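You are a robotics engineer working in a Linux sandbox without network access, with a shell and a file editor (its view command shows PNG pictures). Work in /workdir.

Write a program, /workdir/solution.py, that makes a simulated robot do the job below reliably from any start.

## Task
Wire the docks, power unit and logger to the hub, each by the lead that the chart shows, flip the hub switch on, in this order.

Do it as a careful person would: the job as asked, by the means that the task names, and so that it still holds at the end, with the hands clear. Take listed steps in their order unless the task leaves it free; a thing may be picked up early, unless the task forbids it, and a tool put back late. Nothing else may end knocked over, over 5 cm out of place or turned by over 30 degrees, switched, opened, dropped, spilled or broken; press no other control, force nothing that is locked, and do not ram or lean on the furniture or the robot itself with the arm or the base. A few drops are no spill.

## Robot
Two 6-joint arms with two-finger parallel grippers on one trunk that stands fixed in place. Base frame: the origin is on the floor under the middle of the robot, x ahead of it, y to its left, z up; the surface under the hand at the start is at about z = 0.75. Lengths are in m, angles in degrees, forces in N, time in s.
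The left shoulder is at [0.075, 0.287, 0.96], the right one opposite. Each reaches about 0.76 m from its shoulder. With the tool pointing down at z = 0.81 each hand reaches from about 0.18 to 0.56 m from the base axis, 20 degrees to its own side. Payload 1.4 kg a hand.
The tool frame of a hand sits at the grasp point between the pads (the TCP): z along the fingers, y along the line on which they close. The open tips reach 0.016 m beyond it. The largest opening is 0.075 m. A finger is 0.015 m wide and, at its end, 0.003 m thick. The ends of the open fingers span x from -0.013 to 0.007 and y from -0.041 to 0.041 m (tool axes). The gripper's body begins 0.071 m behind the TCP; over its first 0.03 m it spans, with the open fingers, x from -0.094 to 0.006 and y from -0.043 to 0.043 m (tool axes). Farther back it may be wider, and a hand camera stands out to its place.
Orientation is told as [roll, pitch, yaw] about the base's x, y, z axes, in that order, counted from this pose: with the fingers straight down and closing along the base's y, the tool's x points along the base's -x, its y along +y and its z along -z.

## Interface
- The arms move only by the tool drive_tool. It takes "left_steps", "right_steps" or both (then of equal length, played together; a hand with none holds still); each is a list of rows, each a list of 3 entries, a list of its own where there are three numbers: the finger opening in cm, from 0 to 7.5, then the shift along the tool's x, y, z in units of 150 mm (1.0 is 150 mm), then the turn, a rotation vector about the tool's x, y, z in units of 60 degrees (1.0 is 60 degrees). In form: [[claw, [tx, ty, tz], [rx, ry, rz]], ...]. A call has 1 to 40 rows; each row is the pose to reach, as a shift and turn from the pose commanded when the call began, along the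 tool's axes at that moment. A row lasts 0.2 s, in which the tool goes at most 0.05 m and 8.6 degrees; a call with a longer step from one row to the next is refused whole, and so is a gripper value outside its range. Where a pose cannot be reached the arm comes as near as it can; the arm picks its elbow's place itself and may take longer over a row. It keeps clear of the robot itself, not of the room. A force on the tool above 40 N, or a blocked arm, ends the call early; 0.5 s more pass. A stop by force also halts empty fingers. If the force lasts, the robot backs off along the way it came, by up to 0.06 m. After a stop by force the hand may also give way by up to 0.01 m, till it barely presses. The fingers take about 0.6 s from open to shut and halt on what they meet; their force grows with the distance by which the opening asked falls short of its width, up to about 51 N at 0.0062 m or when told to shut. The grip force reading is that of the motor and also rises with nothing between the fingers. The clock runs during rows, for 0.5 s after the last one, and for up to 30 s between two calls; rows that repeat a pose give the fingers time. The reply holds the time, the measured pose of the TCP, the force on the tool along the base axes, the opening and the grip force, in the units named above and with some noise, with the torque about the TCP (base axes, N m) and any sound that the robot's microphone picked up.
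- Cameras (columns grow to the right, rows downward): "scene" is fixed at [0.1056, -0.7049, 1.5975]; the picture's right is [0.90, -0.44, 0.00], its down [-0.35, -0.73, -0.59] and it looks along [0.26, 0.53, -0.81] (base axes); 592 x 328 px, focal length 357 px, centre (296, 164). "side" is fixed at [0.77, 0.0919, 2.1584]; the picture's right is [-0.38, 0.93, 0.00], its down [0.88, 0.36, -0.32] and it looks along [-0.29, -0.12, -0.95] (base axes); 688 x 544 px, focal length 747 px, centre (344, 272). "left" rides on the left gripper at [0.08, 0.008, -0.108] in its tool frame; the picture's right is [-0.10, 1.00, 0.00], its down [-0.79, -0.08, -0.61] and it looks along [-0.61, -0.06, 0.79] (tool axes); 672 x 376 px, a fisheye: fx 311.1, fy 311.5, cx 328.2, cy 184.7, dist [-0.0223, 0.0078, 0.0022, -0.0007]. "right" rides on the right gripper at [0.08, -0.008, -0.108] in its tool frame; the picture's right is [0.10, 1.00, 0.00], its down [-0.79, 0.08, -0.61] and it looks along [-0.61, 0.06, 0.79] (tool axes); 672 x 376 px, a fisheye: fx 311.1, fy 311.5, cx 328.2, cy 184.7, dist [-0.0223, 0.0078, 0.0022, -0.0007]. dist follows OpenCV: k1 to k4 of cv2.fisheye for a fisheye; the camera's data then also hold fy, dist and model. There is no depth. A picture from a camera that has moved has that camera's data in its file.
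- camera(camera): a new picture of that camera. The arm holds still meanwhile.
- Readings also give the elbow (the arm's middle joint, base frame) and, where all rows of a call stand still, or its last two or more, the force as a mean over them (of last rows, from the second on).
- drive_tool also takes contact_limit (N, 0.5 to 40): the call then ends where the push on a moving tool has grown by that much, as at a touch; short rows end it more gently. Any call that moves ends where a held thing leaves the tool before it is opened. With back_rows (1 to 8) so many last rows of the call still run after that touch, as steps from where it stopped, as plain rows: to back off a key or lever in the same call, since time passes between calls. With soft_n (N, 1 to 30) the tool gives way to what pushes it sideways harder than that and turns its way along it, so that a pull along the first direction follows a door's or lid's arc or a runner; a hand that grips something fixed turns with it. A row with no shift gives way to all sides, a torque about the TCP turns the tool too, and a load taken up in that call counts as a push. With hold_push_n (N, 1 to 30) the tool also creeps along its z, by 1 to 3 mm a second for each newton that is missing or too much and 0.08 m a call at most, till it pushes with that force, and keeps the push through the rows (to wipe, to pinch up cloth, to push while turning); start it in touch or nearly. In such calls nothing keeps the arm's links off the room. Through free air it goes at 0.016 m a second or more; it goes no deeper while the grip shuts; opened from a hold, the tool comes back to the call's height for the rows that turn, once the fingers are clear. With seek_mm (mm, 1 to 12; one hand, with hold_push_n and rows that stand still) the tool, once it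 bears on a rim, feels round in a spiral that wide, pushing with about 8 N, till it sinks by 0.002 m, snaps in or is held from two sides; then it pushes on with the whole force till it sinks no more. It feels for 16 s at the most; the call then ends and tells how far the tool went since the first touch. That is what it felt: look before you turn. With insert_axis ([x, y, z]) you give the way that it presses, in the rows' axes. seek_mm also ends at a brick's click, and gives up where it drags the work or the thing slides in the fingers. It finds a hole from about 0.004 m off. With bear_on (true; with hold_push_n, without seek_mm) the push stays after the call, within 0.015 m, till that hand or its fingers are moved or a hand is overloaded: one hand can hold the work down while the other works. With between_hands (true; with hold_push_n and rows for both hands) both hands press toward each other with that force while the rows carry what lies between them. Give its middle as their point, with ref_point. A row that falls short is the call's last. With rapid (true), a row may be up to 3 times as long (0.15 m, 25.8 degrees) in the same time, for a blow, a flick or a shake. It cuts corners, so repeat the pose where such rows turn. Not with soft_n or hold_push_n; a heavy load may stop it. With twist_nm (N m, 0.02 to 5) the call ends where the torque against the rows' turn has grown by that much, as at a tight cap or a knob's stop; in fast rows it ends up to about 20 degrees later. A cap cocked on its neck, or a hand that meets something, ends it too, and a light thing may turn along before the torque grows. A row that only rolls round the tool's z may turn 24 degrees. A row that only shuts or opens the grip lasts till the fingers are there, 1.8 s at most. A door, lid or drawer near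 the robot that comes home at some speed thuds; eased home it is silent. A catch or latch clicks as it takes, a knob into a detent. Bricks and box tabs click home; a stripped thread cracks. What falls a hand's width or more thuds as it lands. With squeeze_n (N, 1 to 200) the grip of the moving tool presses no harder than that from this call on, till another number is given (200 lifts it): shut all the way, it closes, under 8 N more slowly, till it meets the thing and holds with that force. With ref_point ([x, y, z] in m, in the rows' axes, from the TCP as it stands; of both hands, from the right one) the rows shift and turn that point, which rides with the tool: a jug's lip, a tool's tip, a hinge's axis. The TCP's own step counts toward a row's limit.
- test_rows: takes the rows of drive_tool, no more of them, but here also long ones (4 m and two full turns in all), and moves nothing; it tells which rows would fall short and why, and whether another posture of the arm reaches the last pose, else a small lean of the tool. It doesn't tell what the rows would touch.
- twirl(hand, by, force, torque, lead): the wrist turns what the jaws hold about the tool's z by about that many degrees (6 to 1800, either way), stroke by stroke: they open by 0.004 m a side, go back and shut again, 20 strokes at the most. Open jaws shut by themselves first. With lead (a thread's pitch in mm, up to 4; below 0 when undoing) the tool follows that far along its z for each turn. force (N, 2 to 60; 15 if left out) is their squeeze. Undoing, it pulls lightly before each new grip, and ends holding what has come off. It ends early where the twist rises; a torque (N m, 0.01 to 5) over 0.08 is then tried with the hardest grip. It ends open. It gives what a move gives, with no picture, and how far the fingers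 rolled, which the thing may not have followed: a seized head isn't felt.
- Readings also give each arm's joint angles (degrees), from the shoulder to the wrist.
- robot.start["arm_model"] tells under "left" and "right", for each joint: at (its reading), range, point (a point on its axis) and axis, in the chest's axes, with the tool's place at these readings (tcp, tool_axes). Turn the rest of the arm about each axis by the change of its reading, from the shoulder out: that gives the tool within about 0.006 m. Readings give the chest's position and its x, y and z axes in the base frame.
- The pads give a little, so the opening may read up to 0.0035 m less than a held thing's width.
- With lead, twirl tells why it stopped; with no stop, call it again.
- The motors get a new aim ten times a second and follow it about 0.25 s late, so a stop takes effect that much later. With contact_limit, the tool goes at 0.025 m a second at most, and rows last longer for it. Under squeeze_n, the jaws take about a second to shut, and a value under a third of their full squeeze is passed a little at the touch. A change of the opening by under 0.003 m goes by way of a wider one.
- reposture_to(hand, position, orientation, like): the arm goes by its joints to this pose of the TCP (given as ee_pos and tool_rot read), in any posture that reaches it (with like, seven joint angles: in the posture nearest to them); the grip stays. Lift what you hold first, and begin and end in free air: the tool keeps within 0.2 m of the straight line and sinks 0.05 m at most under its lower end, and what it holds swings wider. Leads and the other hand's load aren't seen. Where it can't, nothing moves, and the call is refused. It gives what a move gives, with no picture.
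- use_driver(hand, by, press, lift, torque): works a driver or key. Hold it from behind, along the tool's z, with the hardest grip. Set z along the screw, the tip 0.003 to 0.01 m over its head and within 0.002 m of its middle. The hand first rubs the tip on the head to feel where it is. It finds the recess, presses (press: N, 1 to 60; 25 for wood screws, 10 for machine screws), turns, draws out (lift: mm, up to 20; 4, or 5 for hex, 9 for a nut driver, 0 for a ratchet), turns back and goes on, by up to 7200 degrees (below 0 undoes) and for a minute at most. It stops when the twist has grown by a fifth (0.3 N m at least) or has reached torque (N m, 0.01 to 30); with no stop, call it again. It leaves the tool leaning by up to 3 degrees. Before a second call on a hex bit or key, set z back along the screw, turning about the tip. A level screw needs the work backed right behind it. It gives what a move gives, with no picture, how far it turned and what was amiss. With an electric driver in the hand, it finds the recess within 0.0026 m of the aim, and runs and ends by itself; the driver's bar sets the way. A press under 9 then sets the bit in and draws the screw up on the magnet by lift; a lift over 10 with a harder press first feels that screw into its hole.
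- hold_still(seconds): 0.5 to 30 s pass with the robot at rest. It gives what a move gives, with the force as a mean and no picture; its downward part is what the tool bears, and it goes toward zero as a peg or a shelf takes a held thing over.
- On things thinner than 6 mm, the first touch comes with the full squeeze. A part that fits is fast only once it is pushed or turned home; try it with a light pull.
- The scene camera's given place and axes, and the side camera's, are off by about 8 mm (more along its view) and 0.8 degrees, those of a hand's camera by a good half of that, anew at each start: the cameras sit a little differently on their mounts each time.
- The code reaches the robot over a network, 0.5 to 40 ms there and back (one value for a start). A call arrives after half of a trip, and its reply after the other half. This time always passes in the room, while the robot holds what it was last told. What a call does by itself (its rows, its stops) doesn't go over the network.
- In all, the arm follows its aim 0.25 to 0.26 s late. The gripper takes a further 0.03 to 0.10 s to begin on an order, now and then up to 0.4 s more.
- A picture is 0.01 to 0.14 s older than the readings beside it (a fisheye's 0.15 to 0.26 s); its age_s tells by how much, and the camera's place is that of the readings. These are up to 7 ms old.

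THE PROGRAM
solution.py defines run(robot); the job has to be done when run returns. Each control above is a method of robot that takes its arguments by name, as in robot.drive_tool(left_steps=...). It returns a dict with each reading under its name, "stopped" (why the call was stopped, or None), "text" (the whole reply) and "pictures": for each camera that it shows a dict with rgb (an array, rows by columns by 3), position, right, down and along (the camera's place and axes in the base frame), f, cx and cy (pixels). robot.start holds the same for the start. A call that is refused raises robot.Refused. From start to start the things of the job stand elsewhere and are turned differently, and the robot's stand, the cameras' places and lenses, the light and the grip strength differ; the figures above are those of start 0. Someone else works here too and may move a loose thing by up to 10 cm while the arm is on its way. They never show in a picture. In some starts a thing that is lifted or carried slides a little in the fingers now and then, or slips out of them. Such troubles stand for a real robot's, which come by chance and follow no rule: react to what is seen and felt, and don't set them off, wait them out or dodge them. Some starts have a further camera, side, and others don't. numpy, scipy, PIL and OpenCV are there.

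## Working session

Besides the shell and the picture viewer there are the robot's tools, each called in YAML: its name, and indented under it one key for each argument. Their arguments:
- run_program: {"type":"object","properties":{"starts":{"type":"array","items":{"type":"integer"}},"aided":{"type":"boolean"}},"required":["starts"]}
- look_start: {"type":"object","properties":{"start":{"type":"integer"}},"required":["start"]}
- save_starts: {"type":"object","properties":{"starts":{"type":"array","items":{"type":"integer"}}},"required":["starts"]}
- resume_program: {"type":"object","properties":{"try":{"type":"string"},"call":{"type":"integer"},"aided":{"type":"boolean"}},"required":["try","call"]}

Start 0 reads:
clock: 0.0
left_ee_pos: [0.2615, 0.0762, 1.0153]
left_tool_rot: [-0.4, 0.1, 0.0]
left_force: [0.7, 0.6, 0.4]
left_moment: [0.02, -0.02, 0.0]
left_finger_gap: 0.075
left_grasp_force: 0.1
left_joint angles: [42.2, 13.6, 0.0, 81.3, 84.9, 89.6, 42.1]
left_elbow: [0.121, 0.2452, 1.2171]
right_ee_pos: [0.3006, -0.1424, 1.0143]
right_tool_rot: [0.0, 0.5, 0.1]
right_force: [0.0, -0.4, -1.1]
right_moment: [-0.01, 0.01, 0.0]
right_finger_gap: 0.075
right_grasp_force: 0.1
right_joint angles: [28.9, 12.6, 0.0, 82.8, 85.0, 89.8, 28.8]
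right_elbow: [0.1282, -0.2631, 1.218]
chest position: [0.0002, 0.0001, 0.9599]
chest axes: [[1.0, 0.0, 0.0], [0.0, 1.0, 0.0], [0.0, 0.0, 1.0]]
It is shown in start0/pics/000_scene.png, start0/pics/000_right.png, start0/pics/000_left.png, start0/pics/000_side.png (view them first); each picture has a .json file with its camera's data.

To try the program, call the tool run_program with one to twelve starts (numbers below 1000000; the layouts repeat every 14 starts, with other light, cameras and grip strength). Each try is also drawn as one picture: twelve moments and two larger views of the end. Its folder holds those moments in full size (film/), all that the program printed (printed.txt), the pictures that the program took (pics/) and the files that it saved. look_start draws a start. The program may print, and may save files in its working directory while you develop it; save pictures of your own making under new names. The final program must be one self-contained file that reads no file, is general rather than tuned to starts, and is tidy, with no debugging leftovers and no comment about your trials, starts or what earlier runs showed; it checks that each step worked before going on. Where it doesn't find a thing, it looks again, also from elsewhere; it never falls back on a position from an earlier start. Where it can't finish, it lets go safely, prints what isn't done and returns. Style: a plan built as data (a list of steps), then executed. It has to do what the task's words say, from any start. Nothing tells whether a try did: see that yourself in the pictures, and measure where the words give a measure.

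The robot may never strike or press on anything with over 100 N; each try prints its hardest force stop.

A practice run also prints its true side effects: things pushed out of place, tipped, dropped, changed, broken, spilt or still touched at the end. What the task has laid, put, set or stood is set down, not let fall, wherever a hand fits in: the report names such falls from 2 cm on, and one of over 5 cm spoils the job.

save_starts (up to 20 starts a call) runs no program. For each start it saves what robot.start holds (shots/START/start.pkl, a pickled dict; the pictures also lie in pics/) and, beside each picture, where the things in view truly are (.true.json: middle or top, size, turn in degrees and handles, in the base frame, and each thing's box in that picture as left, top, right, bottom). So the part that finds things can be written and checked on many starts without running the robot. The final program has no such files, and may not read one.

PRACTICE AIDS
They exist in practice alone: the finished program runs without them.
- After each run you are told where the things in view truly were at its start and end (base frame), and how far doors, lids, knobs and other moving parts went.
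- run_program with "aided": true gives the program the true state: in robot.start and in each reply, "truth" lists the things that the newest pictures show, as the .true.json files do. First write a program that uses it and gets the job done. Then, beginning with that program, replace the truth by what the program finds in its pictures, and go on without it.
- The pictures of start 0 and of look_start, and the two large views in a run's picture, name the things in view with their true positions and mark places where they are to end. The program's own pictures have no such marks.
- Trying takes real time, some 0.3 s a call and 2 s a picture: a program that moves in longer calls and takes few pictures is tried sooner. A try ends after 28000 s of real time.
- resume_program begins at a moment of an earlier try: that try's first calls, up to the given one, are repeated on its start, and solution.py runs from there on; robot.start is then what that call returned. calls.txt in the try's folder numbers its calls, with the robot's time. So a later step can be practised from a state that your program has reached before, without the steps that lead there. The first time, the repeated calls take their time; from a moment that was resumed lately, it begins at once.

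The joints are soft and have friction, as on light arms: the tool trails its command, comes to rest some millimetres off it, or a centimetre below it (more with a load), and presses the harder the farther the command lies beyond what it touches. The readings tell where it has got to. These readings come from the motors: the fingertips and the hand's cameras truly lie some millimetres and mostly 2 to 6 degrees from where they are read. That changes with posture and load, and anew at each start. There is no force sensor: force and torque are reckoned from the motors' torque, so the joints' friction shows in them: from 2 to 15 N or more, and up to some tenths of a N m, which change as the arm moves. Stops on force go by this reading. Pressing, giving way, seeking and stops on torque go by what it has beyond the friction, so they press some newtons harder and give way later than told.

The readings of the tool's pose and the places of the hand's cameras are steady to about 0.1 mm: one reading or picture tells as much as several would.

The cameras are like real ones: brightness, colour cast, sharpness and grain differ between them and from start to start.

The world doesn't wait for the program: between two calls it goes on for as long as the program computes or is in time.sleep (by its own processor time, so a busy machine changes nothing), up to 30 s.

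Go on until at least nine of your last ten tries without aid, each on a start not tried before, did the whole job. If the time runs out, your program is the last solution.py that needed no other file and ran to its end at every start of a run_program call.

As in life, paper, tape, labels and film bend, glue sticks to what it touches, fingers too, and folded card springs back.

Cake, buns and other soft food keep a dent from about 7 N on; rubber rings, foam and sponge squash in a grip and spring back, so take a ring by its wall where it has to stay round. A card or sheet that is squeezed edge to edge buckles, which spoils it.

```bash
cd /workdir; ls -laR . | head -50; for f in start0/pics/*.json; do echo $f; cat $f; echo; done; nproc; free -g; python3 --version
```

```text
.:
total 16
drwxr-xr-x  4 agent agent 4096 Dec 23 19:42 .
drwxr-xr-x 22 root  root  4096 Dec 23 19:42 ..
drwxr-xr-x  2 agent agent 4096 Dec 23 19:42 pics
drwxr-xr-x  3 agent agent 4096 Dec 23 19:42 start0

./pics:
total 8
drwxr-xr-x 2 agent agent 4096 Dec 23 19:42 .
drwxr-xr-x 4 agent agent 4096 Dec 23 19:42 ..

./start0:
total 12
drwxr-xr-x 3 agent agent 4096 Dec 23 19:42 .
drwxr-xr-x 4 agent agent 4096 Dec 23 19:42 ..
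drwxr-xr-x 2 agent agent 4096 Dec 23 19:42 pics

./start0/pics:
total 1576
drwxr-xr-x 2 agent agent   4096 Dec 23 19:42 .
drwxr-xr-x 3 agent agent   4096 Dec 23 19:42 ..
-rw-r--r-- 1 agent agent    276 Jan  1  1970 000_left.json
-rw-r--r-- 1 agent agent 336665 Jan  1  1970 000_left.png
-rw-r--r-- 1 agent agent    275 Jan  1  1970 000_right.json
-rw-r--r-- 1 agent agent 402347 Jan  1  1970 000_right.png
-rw-r--r-- 1 agent agent    198 Jan  1  1970 000_scene.json
-rw-r--r-- 1 agent agent 276385 Jan  1  1970 000_scene.png
-rw-r--r-- 1 agent agent    195 Jan  1  1970 000_side.json
-rw-r--r-- 1 agent agent 563795 Jan  1  1970 000_side.png
start0/pics/000_left.json
{"position": [0.1822, 0.0855, 1.1232], "right": [0.0981, 0.9951, -0.0058], "down": [0.7875, -0.0741, 0.6119], "along": [0.6085, -0.0646, -0.791], "f": 311.1, "cx": 328.2, "cy": 184.7, "fy": 311.5, "dist": [-0.0223, 0.0078, 0.0022, -0.0007], "model": "fisheye", "age_s": 0.227}
start0/pics/000_right.json
{"position": [0.222, -0.1504, 1.1229], "right": [-0.0986, 0.9951, 0.0025], "down": [0.7919, 0.0769, 0.6058], "along": [0.6027, 0.0618, -0.7956], "f": 311.1, "cx": 328.2, "cy": 184.7, "fy": 311.5, "dist": [-0.0223, 0.0078, 0.0022, -0.0007], "model": "fisheye", "age_s": 0.216}
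start0/pics/000_scene.json
{"position": [0.1056, -0.7049, 1.5975], "right": [0.9003, -0.4353, 0.0], "down": [-0.351, -0.7258, -0.5916], "along": [0.2576, 0.5326, -0.8062], "f": 357.2, "cx": 296.0, "cy": 164.0, "age_s": 0.054}
start0/pics/000_side.json
{"position": [0.77, 0.0919, 2.1584], "right": [-0.3798, 0.9251, 0.0], "down": [0.8777, 0.3603, -0.3158], "along": [-0.2922, -0.1199, -0.9488], "f": 747.3, "cx": 344.0, "cy": 272.0, "age_s": 0.04}
2
               total        used        free      shared  buff/cache   available
Mem:               3           0           3           0           0           3
Swap:              0           0           0
Python 3.13.15
```

View /workdir/start0/pics/000_scene.png

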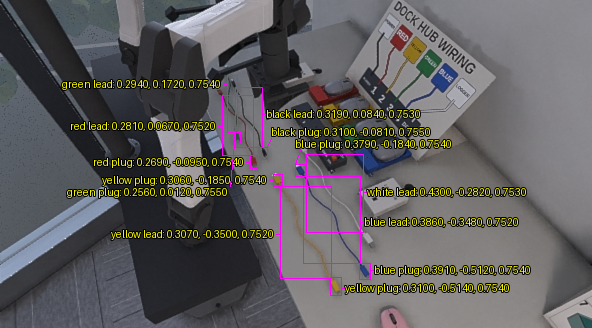

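View /workdir/start0/pics/000_side.png

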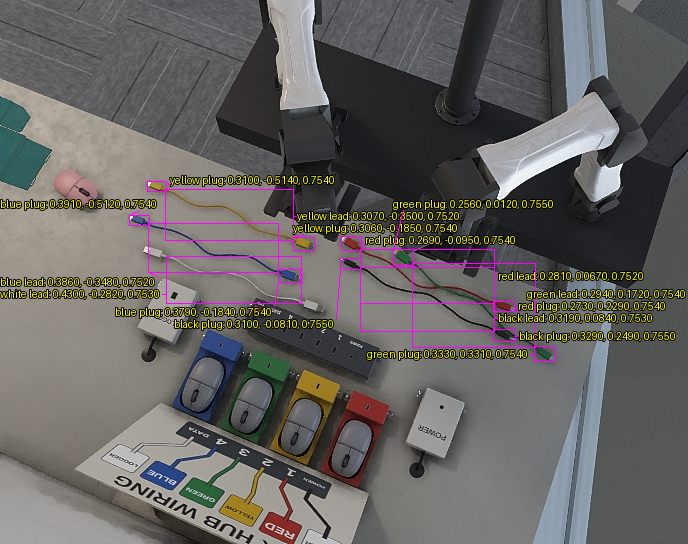

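View /workdir/start0/pics/000_left.png

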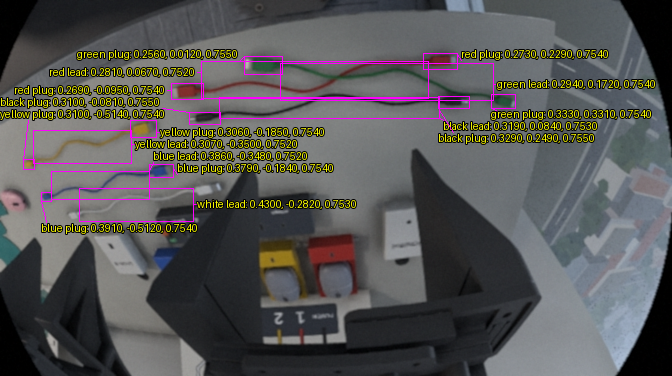

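View /workdir/start0/pics/000_right.png

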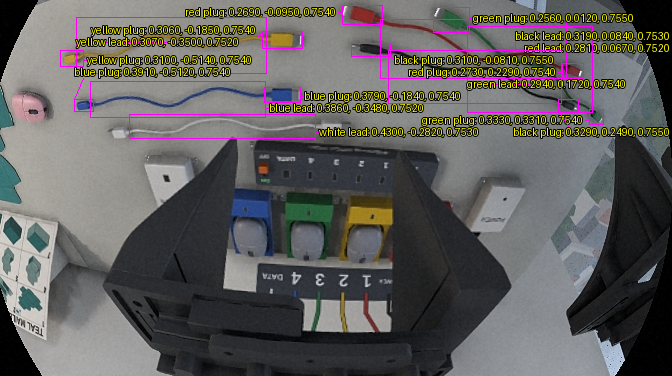

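save_starts:
  starts: [0,1,2,3,4,5,6,7,8,9,10,11,12,13]

```text
shots/0: start.pkl, pics/000_scene.true.json, pics/000_right.true.json, pics/000_left.true.json, pics/000_side.true.json
shots/1: start.pkl, pics/000_scene.true.json, pics/000_right.true.json, pics/000_left.true.json, pics/000_side.true.json
shots/2: start.pkl, pics/000_scene.true.json, pics/000_right.true.json, pics/000_left.true.json, pics/000_side.true.json
shots/3: start.pkl, pics/000_scene.true.json, pics/000_right.true.json, pics/000_left.true.json, pics/000_side.true.json
shots/4: start.pkl, pics/000_scene.true.json, pics/000_right.true.json, pics/000_left.true.json, pics/000_side.true.json
shots/5: start.pkl, pics/000_scene.true.json, pics/000_right.true.json, pics/000_left.true.json, pics/000_side.true.json
shots/6: start.pkl, pics/000_scene.true.json, pics/000_right.true.json, pics/000_left.true.json, pics/000_side.true.json
shots/7: start.pkl, pics/000_scene.true.json, pics/000_right.true.json, pics/000_left.true.json, pics/000_side.true.json
shots/8: start.pkl, pics/000_scene.true.json, pics/000_right.true.json, pics/000_left.true.json, pics/000_side.true.json
shots/9: start.pkl, pics/000_scene.true.json, pics/000_right.true.json, pics/000_left.true.json, pics/000_side.true.json
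shots/10: start.pkl, pics/000_scene.true.json, pics/000_right.true.json, pics/000_left.true.json, pics/000_side.true.json
shots/11: start.pkl, pics/000_scene.true.json, pics/000_right.true.json, pics/000_left.true.json, pics/000_side.true.json
shots/12: start.pkl, pics/000_scene.true.json, pics/000_right.true.json, pics/000_left.true.json, pics/000_side.true.json
shots/13: start.pkl, pics/000_scene.true.json, pics/000_right.true.json, pics/000_left.true.json, pics/000_side.true.json
```

```bash
cd /workdir; ls -R shots | head -40; cat shots/0/pics/000_side.true.json; python3 -c "
import pickle
d=pickle.load(open('shots/0/start.pkl','rb'))
for k,v in d.items():
    if k=='pictures':
        for c,p in v.items(): print(c,{a:(b.shape if a=='rgb' else b) for a,b in p.items()})
    else: print(k,':',v)
"; pip list 2>/dev/null
```

```text
shots:
0
1
10
11
12
13
2
3
4
5
6
7
8
9

shots/0:
pics
start.pkl

shots/0/pics:
000_left.json
000_left.png
000_left.true.json
000_right.json
000_right.png
000_right.true.json
000_scene.json
000_scene.png
000_scene.true.json
000_side.json
000_side.png
000_side.true.json

shots/1:
pics
start.pkl

shots/1/pics:
000_left.json
{"time_s": 0.0, "things": [{"name": "red lead", "centre": [0.281, 0.067, 0.752], "corners": [[0.274, 0.21, 0.754], [0.274, 0.21, 0.754], [0.273, -0.075, 0.754], [0.273, -0.075, 0.754]], "top_z": 0.754, "box": [360, 249, 494, 303]}, {"name": "red plug", "centre": [0.269, -0.095, 0.754], "size": [0.016, 0.009, 0.044], "yaw": 171.0, "tilt": 90, "foot_top_z": [0.75, 0.759], "box": [341, 236, 361, 250]}, {"name": "red plug", "centre": [0.273, 0.229, 0.754], "size": [0.013, 0.008, 0.042], "yaw": 2.0, "tilt": 90, "foot_top_z": [0.75, 0.758], "box": [493, 301, 514, 311]}, {"name": "yellow lead", "centre": [0.307, -0.35, 0.752], "corners":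 [[0.307, -0.206, 0.754], [0.307, -0.206, 0.754], [0.309, -0.494, 0.754], [0.309, -0.494, 0.754]], "top_z": 0.754, "box": [165, 189, 293, 240]}, {"name": "yellow plug", "centre": [0.306, -0.185, 0.754], "size": [0.016, 0.009, 0.044], "yaw": 1.0, "tilt": 90, "foot_top_z": [0.75, 0.759], "box": [293, 237, 314, 250]}, {"name": "yellow plug", "centre": [0.31, -0.514, 0.754], "size": [0.013, 0.008, 0.042], "yaw": -179.0, "tilt": 90, "foot_top_z": [0.75, 0.758], "box": [147, 181, 166, 191]}, {"name": "green lead", "centre": [0.294, 0.172, 0.754], "corners": [[0.328, 0.312, 0.754], [0.261, 0.032, 0.755], [0.261, 0.032, 0.755], [0.328, 0.312, 0.754]], "top_z": 0.756, "box": [412, 263, 535, 347]}, {"name": "green plug", "centre": [0.256, 0.012, 0.755], "size": [0.016, 0.009, 0.044], "yaw": 166.0, "tilt": 89, "foot_top_z": [0.75, 0.76], "box": [393, 249, 413, 265]}, {"name": "green plug", "centre": [0.333, 0.331, 0.754], "size": [0.013, 0.008, 0.042], "yaw": -14.0, "tilt": 90, "foot_top_z": [0.75, 0.758], "box": [534, 346, 554, 361]}, {"name": "blue lead", "centre": [0.386, -0.348, 0.752], "corners": [[0.38, -0.205, 0.754], [0.38, -0.205, 0.754], [0.39, -0.492, 0.754], [0.39, -0.492, 0.754]], "top_z": 0.754, "box": [148, 223, 278, 272]}, {"name": "blue plug", "centre": [0.379, -0.184, 0.754], "size": [0.016, 0.009, 0.044], "yaw": 2.0, "tilt": 90, "foot_top_z": [0.75, 0.759], "box": [278, 269, 300, 282]}, {"name": "blue plug", "centre": [0.391, -0.512, 0.754], "size": [0.013, 0.008, 0.042], "yaw": -178.0, "tilt": 90, "foot_top_z": [0.75, 0.758], "box": [129, 215, 149, 225]}, {"name": "black lead", "centre": [0.319, 0.084, 0.753], "corners": [[0.328, 0.227, 0.755], [0.311, -0.06, 0.755], [0.311, -0.06, 0.755], [0.328, 0.227, 0.755]], "top_z": 0.755, "box": [360, 267, 494, 331]}, {"name":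 "black plug", "centre": [0.31, -0.081, 0.755], "size": [0.011, 0.011, 0.045], "yaw": 177.0, "tilt": 90, "foot_top_z": [0.75, 0.761], "box": [340, 258, 360, 269]}, {"name": "black plug", "centre": [0.329, 0.249, 0.755], "size": [0.011, 0.011, 0.045], "yaw": -3.0, "tilt": 90, "foot_top_z": [0.75, 0.761], "box": [493, 329, 515, 341]}, {"name": "white lead", "centre": [0.43, -0.282, 0.753], "corners": [[0.422, -0.138, 0.756], [0.422, -0.138, 0.756], [0.44, -0.426, 0.756], [0.44, -0.426, 0.756]], "top_z": 0.756, "box": [166, 256, 301, 303]}]}stopped : None
text : clock: 0.0
left_ee_pos: [0.2615, 0.0762, 1.0153]
left_tool_rot: [-0.4, 0.1, 0.0]
left_force: [0.7, 0.6, 0.4]
left_moment: [0.02, -0.02, 0.0]
left_finger_gap: 0.075
left_grasp_force: 0.1
left_joint angles: [42.2, 13.6, 0.0, 81.3, 84.9, 89.6, 42.1]
left_elbow: [0.121, 0.2452, 1.2171]
right_ee_pos: [0.3006, -0.1424, 1.0143]
right_tool_rot: [0.0, 0.5, 0.1]
right_force: [0.0, -0.4, -1.1]
right_moment: [-0.01, 0.01, 0.0]
right_finger_gap: 0.075
right_grasp_force: 0.1
right_joint angles: [28.9, 12.6, 0.0, 82.8, 85.0, 89.8, 28.8]
right_elbow: [0.1282, -0.2631, 1.218]
chest position: [0.0002, 0.0001, 0.9599]
chest axes: [[1.0, 0.0, 0.0], [0.0, 1.0, 0.0], [0.0, 0.0, 1.0]]
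clock : 0.0
left_ee_pos : [0.2615, 0.0762, 1.0153]
left_tool_rot : [-0.4, 0.1, 0.0]
left_force : [0.7, 0.6, 0.4]
left_moment : [0.02, -0.02, 0.0]
left_finger_gap : 0.075
left_grasp_force : 0.1
left_joint angles : [42.2, 13.6, 0.0, 81.3, 84.9, 89.6, 42.1]
left_elbow : [0.121, 0.2452, 1.2171]
right_ee_pos : [0.3006, -0.1424, 1.0143]
right_tool_rot : [0.0, 0.5, 0.1]
right_force : [0.0, -0.4, -1.1]
right_moment : [-0.01, 0.01, 0.0]
right_finger_gap : 0.075
right_grasp_force : 0.1
right_joint angles : [28.9, 12.6, 0.0, 82.8, 85.0, 89.8, 28.8]
right_elbow : [0.1282, -0.2631, 1.218]
chest position : [0.0002, 0.0001, 0.9599]
chest axes : [[1.0, 0.0, 0.0], [0.0, 1.0, 0.0], [0.0, 0.0, 1.0]]
scene {'position': array([ 0.1056, -0.7049,  1.5975]), 'right': array([ 0.9003, -0.4353,  0.    ]), 'down': array([-0.351 , -0.7258, -0.5916]), 'along': array([ 0.2576,  0.5326, -0.8062]), 'f': 357.2, 'cx': 296.0, 'cy': 164.0, 'age_s': 0.054, 'rgb': (328, 592, 3)}
right {'position': array([ 0.222 , -0.1504,  1.1229]), 'right': array([-0.0986,  0.9951,  0.0025]), 'down': array([0.7919, 0.0769, 0.6058]), 'along': array([ 0.6027,  0.0618, -0.7956]), 'f': 311.1, 'cx': 328.2, 'cy': 184.7, 'fy': 311.5, 'dist': array([-0.0223,  0.0078,  0.0022, -0.0007]), 'model': 'fisheye', 'age_s': 0.216, 'rgb': (376, 672, 3)}
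left {'position': array([0.1822, 0.0855, 1.1232]), 'right': array([ 0.0981,  0.9951, -0.0058]), 'down': array([ 0.7875, -0.0741,  0.6119]), 'along': array([ 0.6085, -0.0646, -0.791 ]), 'f': 311.1, 'cx': 328.2, 'cy': 184.7, 'fy': 311.5, 'dist': array([-0.0223,  0.0078,  0.0022, -0.0007]), 'model': 'fisheye', 'age_s': 0.227, 'rgb': (376, 672, 3)}
side {'position': array([0.77  , 0.0919, 2.1584]), 'right': array([-0.3798,  0.9251,  0.    ]), 'down': array([ 0.8777,  0.3603, -0.3158]), 'along': array([-0.2922, -0.1199, -0.9488]), 'f': 747.3, 'cx': 344.0, 'cy': 272.0, 'age_s': 0.04, 'rgb': (544, 688, 3)}
arm_model : {'left': {'at': [42.16, 13.58, 0.0, 81.26, 84.91, 89.64, 42.11], 'range': [[-148.0, 173.0], [-88.0, 118.0], [0.0, 0.0], [2.0, 175.0], [-88.0, 88.0], [2.0, 178.0], [-118.0, 118.0]], 'point': [[0.06, 0.3, -0.0409], [0.0748, 0.2866, 0.0], [0.0748, 0.2866, 0.0], [0.1208, 0.245, 0.2566], [0.3055, 0.0777, 0.2958], [0.335, 0.051, 0.2219], [0.3057, 0.0772, 0.1865]], 'axis': [[0.0, 0.0, -1.0], [0.6712, 0.7413, 0.0], [0.0, 0.0, 0.0], [0.6712, 0.7413, 0.0], [0.6712, 0.7413, 0.0], [0.7413, -0.6712, 0.0045], [0.0009, 0.0077, 1.0]], 'slides': [False, False, False, False, False, False, False], 'tcp': [0.2616, 0.0762, 0.0555], 'tool_axes': [[-1.0, 0.0008, 0.0009], [0.0008, 1.0, -0.0077], [-0.0009, -0.0077, -1.0]]}, 'right': {'at': [28.87, 12.58, 0.0, 82.82, 85.02, 89.79, 28.8], 'range': [[-148.0, 173.0], [-88.0, 118.0], [0.0, 0.0], [2.0, 175.0], [-88.0, 88.0], [2.0, 178.0], [-118.0, 118.0]], 'point': [[0.06, -0.3, -0.0409], [0.0775, -0.2903, 0.0], [0.0775, -0.2903, 0.0], [0.1279, -0.2626, 0.2577], [0.3464, -0.1421, 0.2943], [0.3805, -0.1233, 0.22], [0.3456, -0.1424, 0.185]], 'axis': [[0.0, 0.0, 1.0], [-0.4828, 0.8757, 0.0], [0.0, 0.0, 0.0], [-0.4828, 0.8757, 0.0], [-0.4828, 0.8757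, 0.0], [-0.8757, -0.4828, 0.0073], [-0.0082, -0.0003, -1.0]], 'slides': [False, False, False, False, False, False, False], 'tcp': [0.3006, -0.1424, 0.0544], 'tool_axes': [[-1.0, -0.0012, 0.0082], [-0.0012, 1.0, -0.0003], [-0.0082, -0.0003, -1.0]]}}
```

```bash
cd /workdir; python3 -c "
import cv2, numpy, scipy, PIL; print(cv2.__version__, numpy.__version__, scipy.__version__, PIL.__version__)
import importlib
for m in ['torch','sklearn','matplotlib','skimage','mujoco','numba']:
    print(m, importlib.util.find_spec(m) is not None)
"; which gcc g++ cc; mkdir -p view; python3 -c "
import cv2, numpy as np
for cam in ['side','scene','left','right']:
    ims=[cv2.imread(f'shots/{i}/pics/000_{cam}.png') for i in range(14)]
    print(cam,[i.shape for i in ims])
"; python3 - <<'E'
import cv2
im=cv2.imread('/workdir/shots/0/pics/000_side.png')
cv2.imwrite('/workdir/view/a.png',cv2.resize(im[160:544,50:600],None,fx=3,fy=3,interpolation=cv2.INTER_CUBIC))
im=cv2.imread('/workdir/shots/0/pics/000_scene.png')
cv2.imwrite('/workdir/view/b.png',cv2.resize(im[0:320,200:520],None,fx=4,fy=4,interpolation=cv2.INTER_CUBIC))
im=cv2.imread('/workdir/shots/0/pics/000_right.png')
cv2.imwrite('/workdir/view/c.png',cv2.resize(im,None,fx=2.5,fy=2.5,interpolation=cv2.INTER_CUBIC))
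E
```

```text
4.12.0 2.3.5 1.16.1 12.3.0
torch False
sklearn False
matplotlib False
skimage False
mujoco True
numba False
side [(544, 688, 3), (544, 688, 3), (544, 688, 3), (544, 688, 3), (544, 688, 3), (544, 688, 3), (544, 688, 3), (544, 688, 3), (544, 688, 3), (544, 688, 3), (544, 688, 3), (544, 688, 3), (544, 688, 3), (544, 688, 3)]
scene [(328, 592, 3), (328, 592, 3), (328, 592, 3), (328, 592, 3), (328, 592, 3), (328, 592, 3), (328, 592, 3), (328, 592, 3), (328, 592, 3), (328, 592, 3), (328, 592, 3), (328, 592, 3), (328, 592, 3), (328, 592, 3)]
left [(376, 672, 3), (376, 672, 3), (376, 672, 3), (376, 672, 3), (376, 672, 3), (376, 672, 3), (376, 672, 3), (376, 672, 3), (376, 672, 3), (376, 672, 3), (376, 672, 3), (376, 672, 3), (376, 672, 3), (376, 672, 3)]
right [(376, 672, 3), (376, 672, 3), (376, 672, 3), (376, 672, 3), (376, 672, 3), (376, 672, 3), (376, 672, 3), (376, 672, 3), (376, 672, 3), (376, 672, 3), (376, 672, 3), (376, 672, 3), (376, 672, 3), (376, 672, 3)]which: no gcc in (/usr/local/sbin:/usr/local/bin:/usr/sbin:/usr/bin:/sbin:/bin)
which: no g++ in (/usr/local/sbin:/usr/local/bin:/usr/sbin:/usr/bin:/sbin:/bin)
which: no cc in (/usr/local/sbin:/usr/local/bin:/usr/sbin:/usr/bin:/sbin:/bin)
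```

View /workdir/view/a.png

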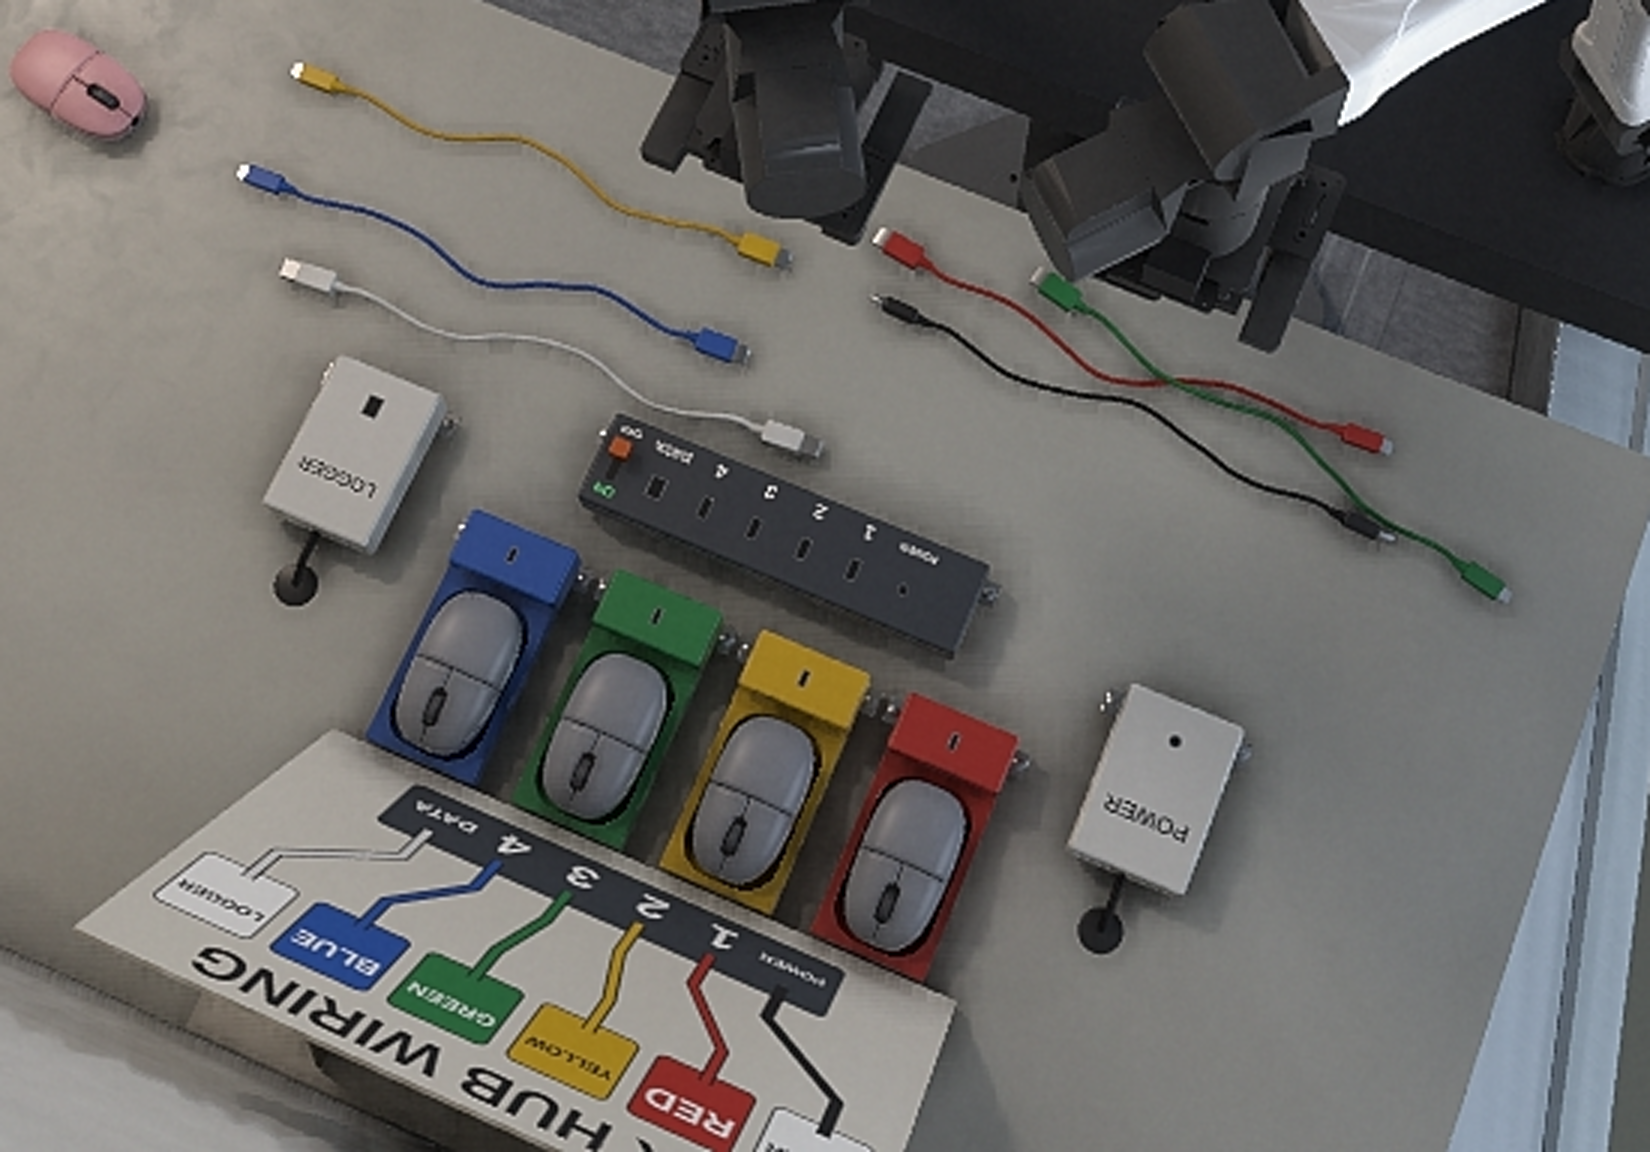

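View /workdir/view/b.png

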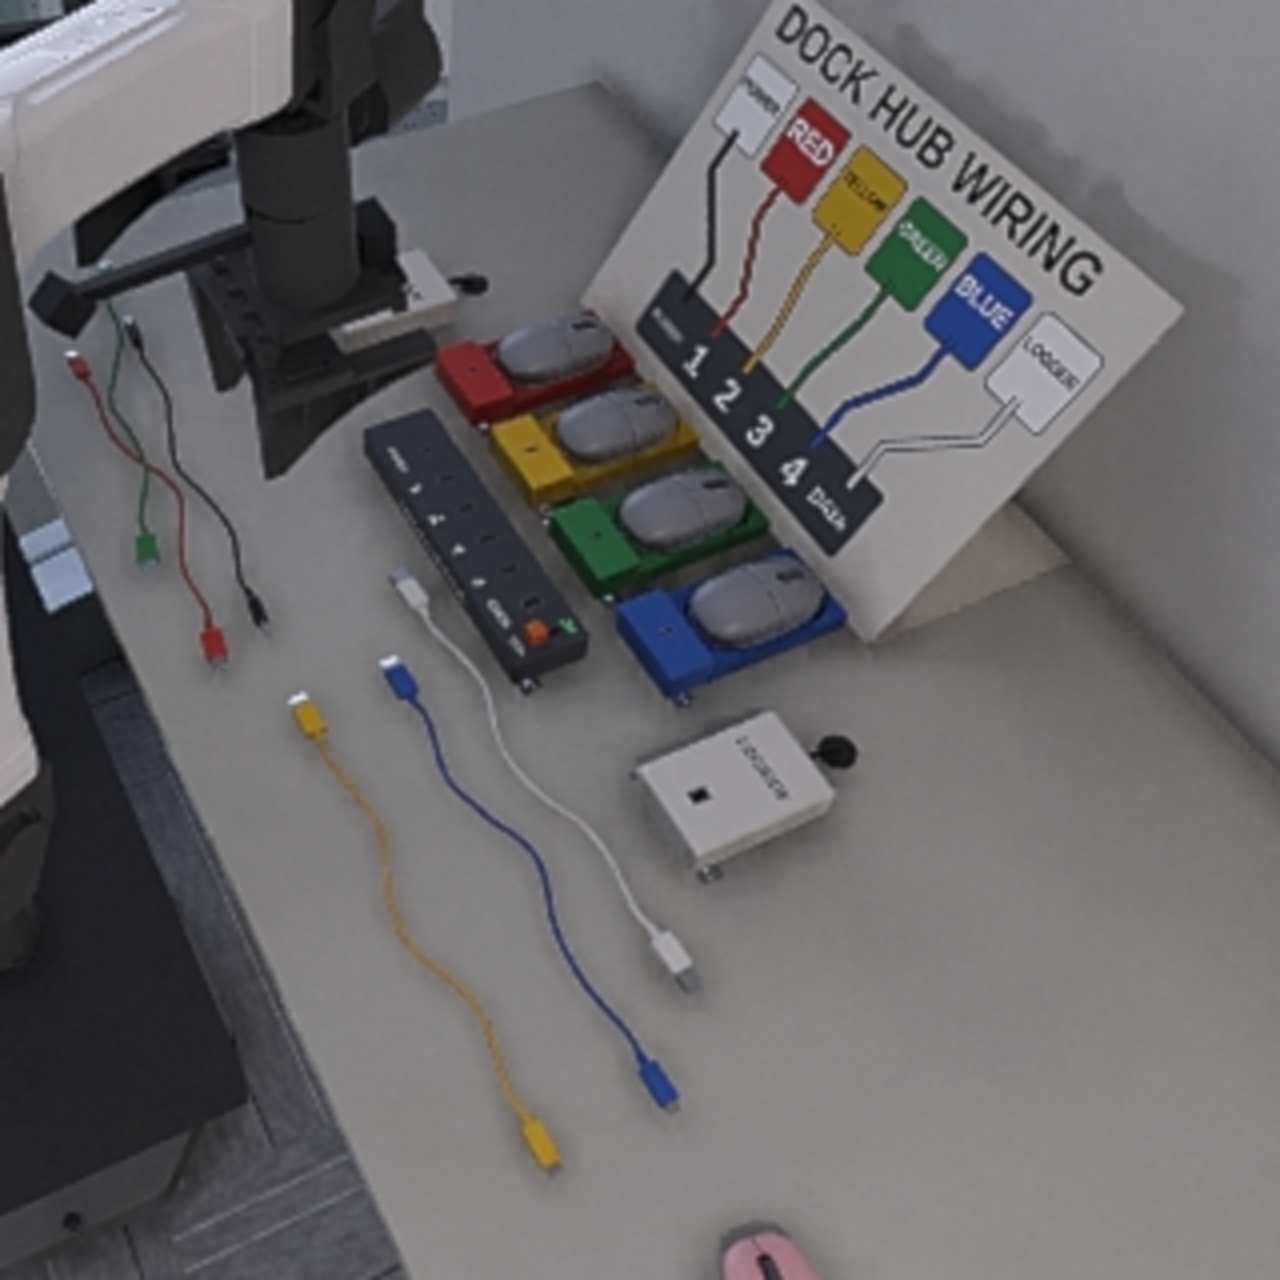

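View /workdir/view/c.png

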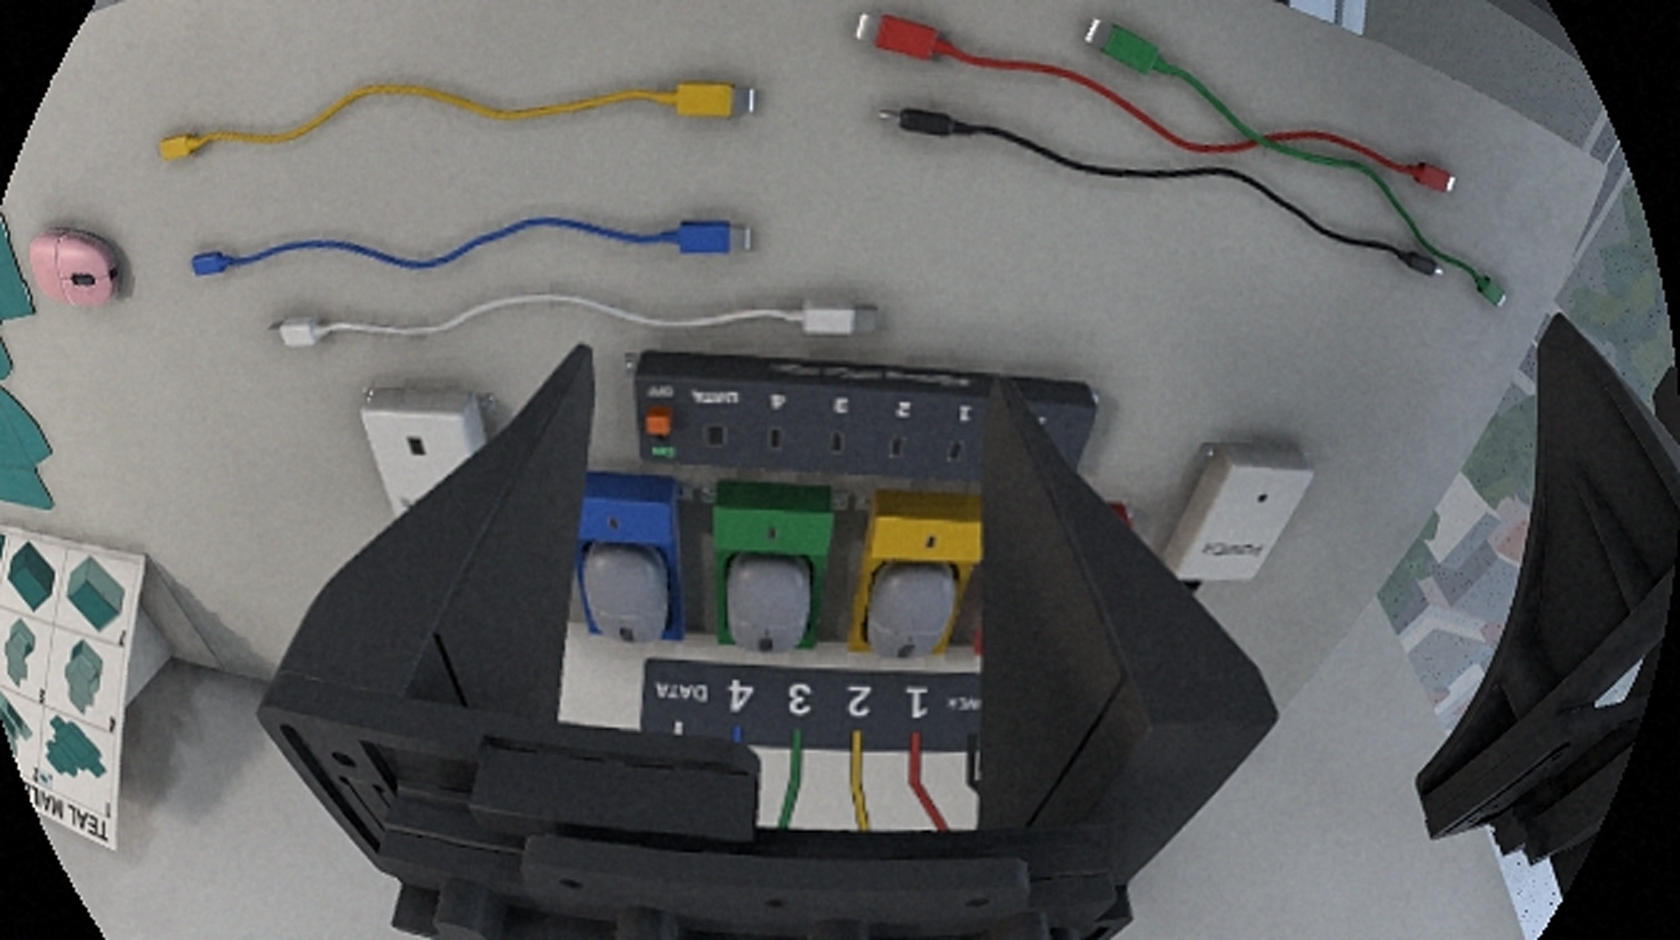

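```bash
cd /workdir; python3 - <<'E'
import cv2, numpy as np
for cam,n in [('side',6),('scene',6),('right',6),('left',6)]:
    ims=[cv2.imread(f'shots/{i}/pics/000_{cam}.png') for i in range(14)]
    for i,im in enumerate(ims): cv2.putText(im,str(i),(10,30),0,1,(0,255,255),2)
    ims+= [np.zeros_like(ims[0])]*4
    for k in range(3):
        s=ims[k*6:k*6+6]
        cv2.imwrite(f'view/{cam}{k}.png',np.vstack([np.hstack(s[:3]),np.hstack(s[3:])]))
E
```

```text
(no output)
```

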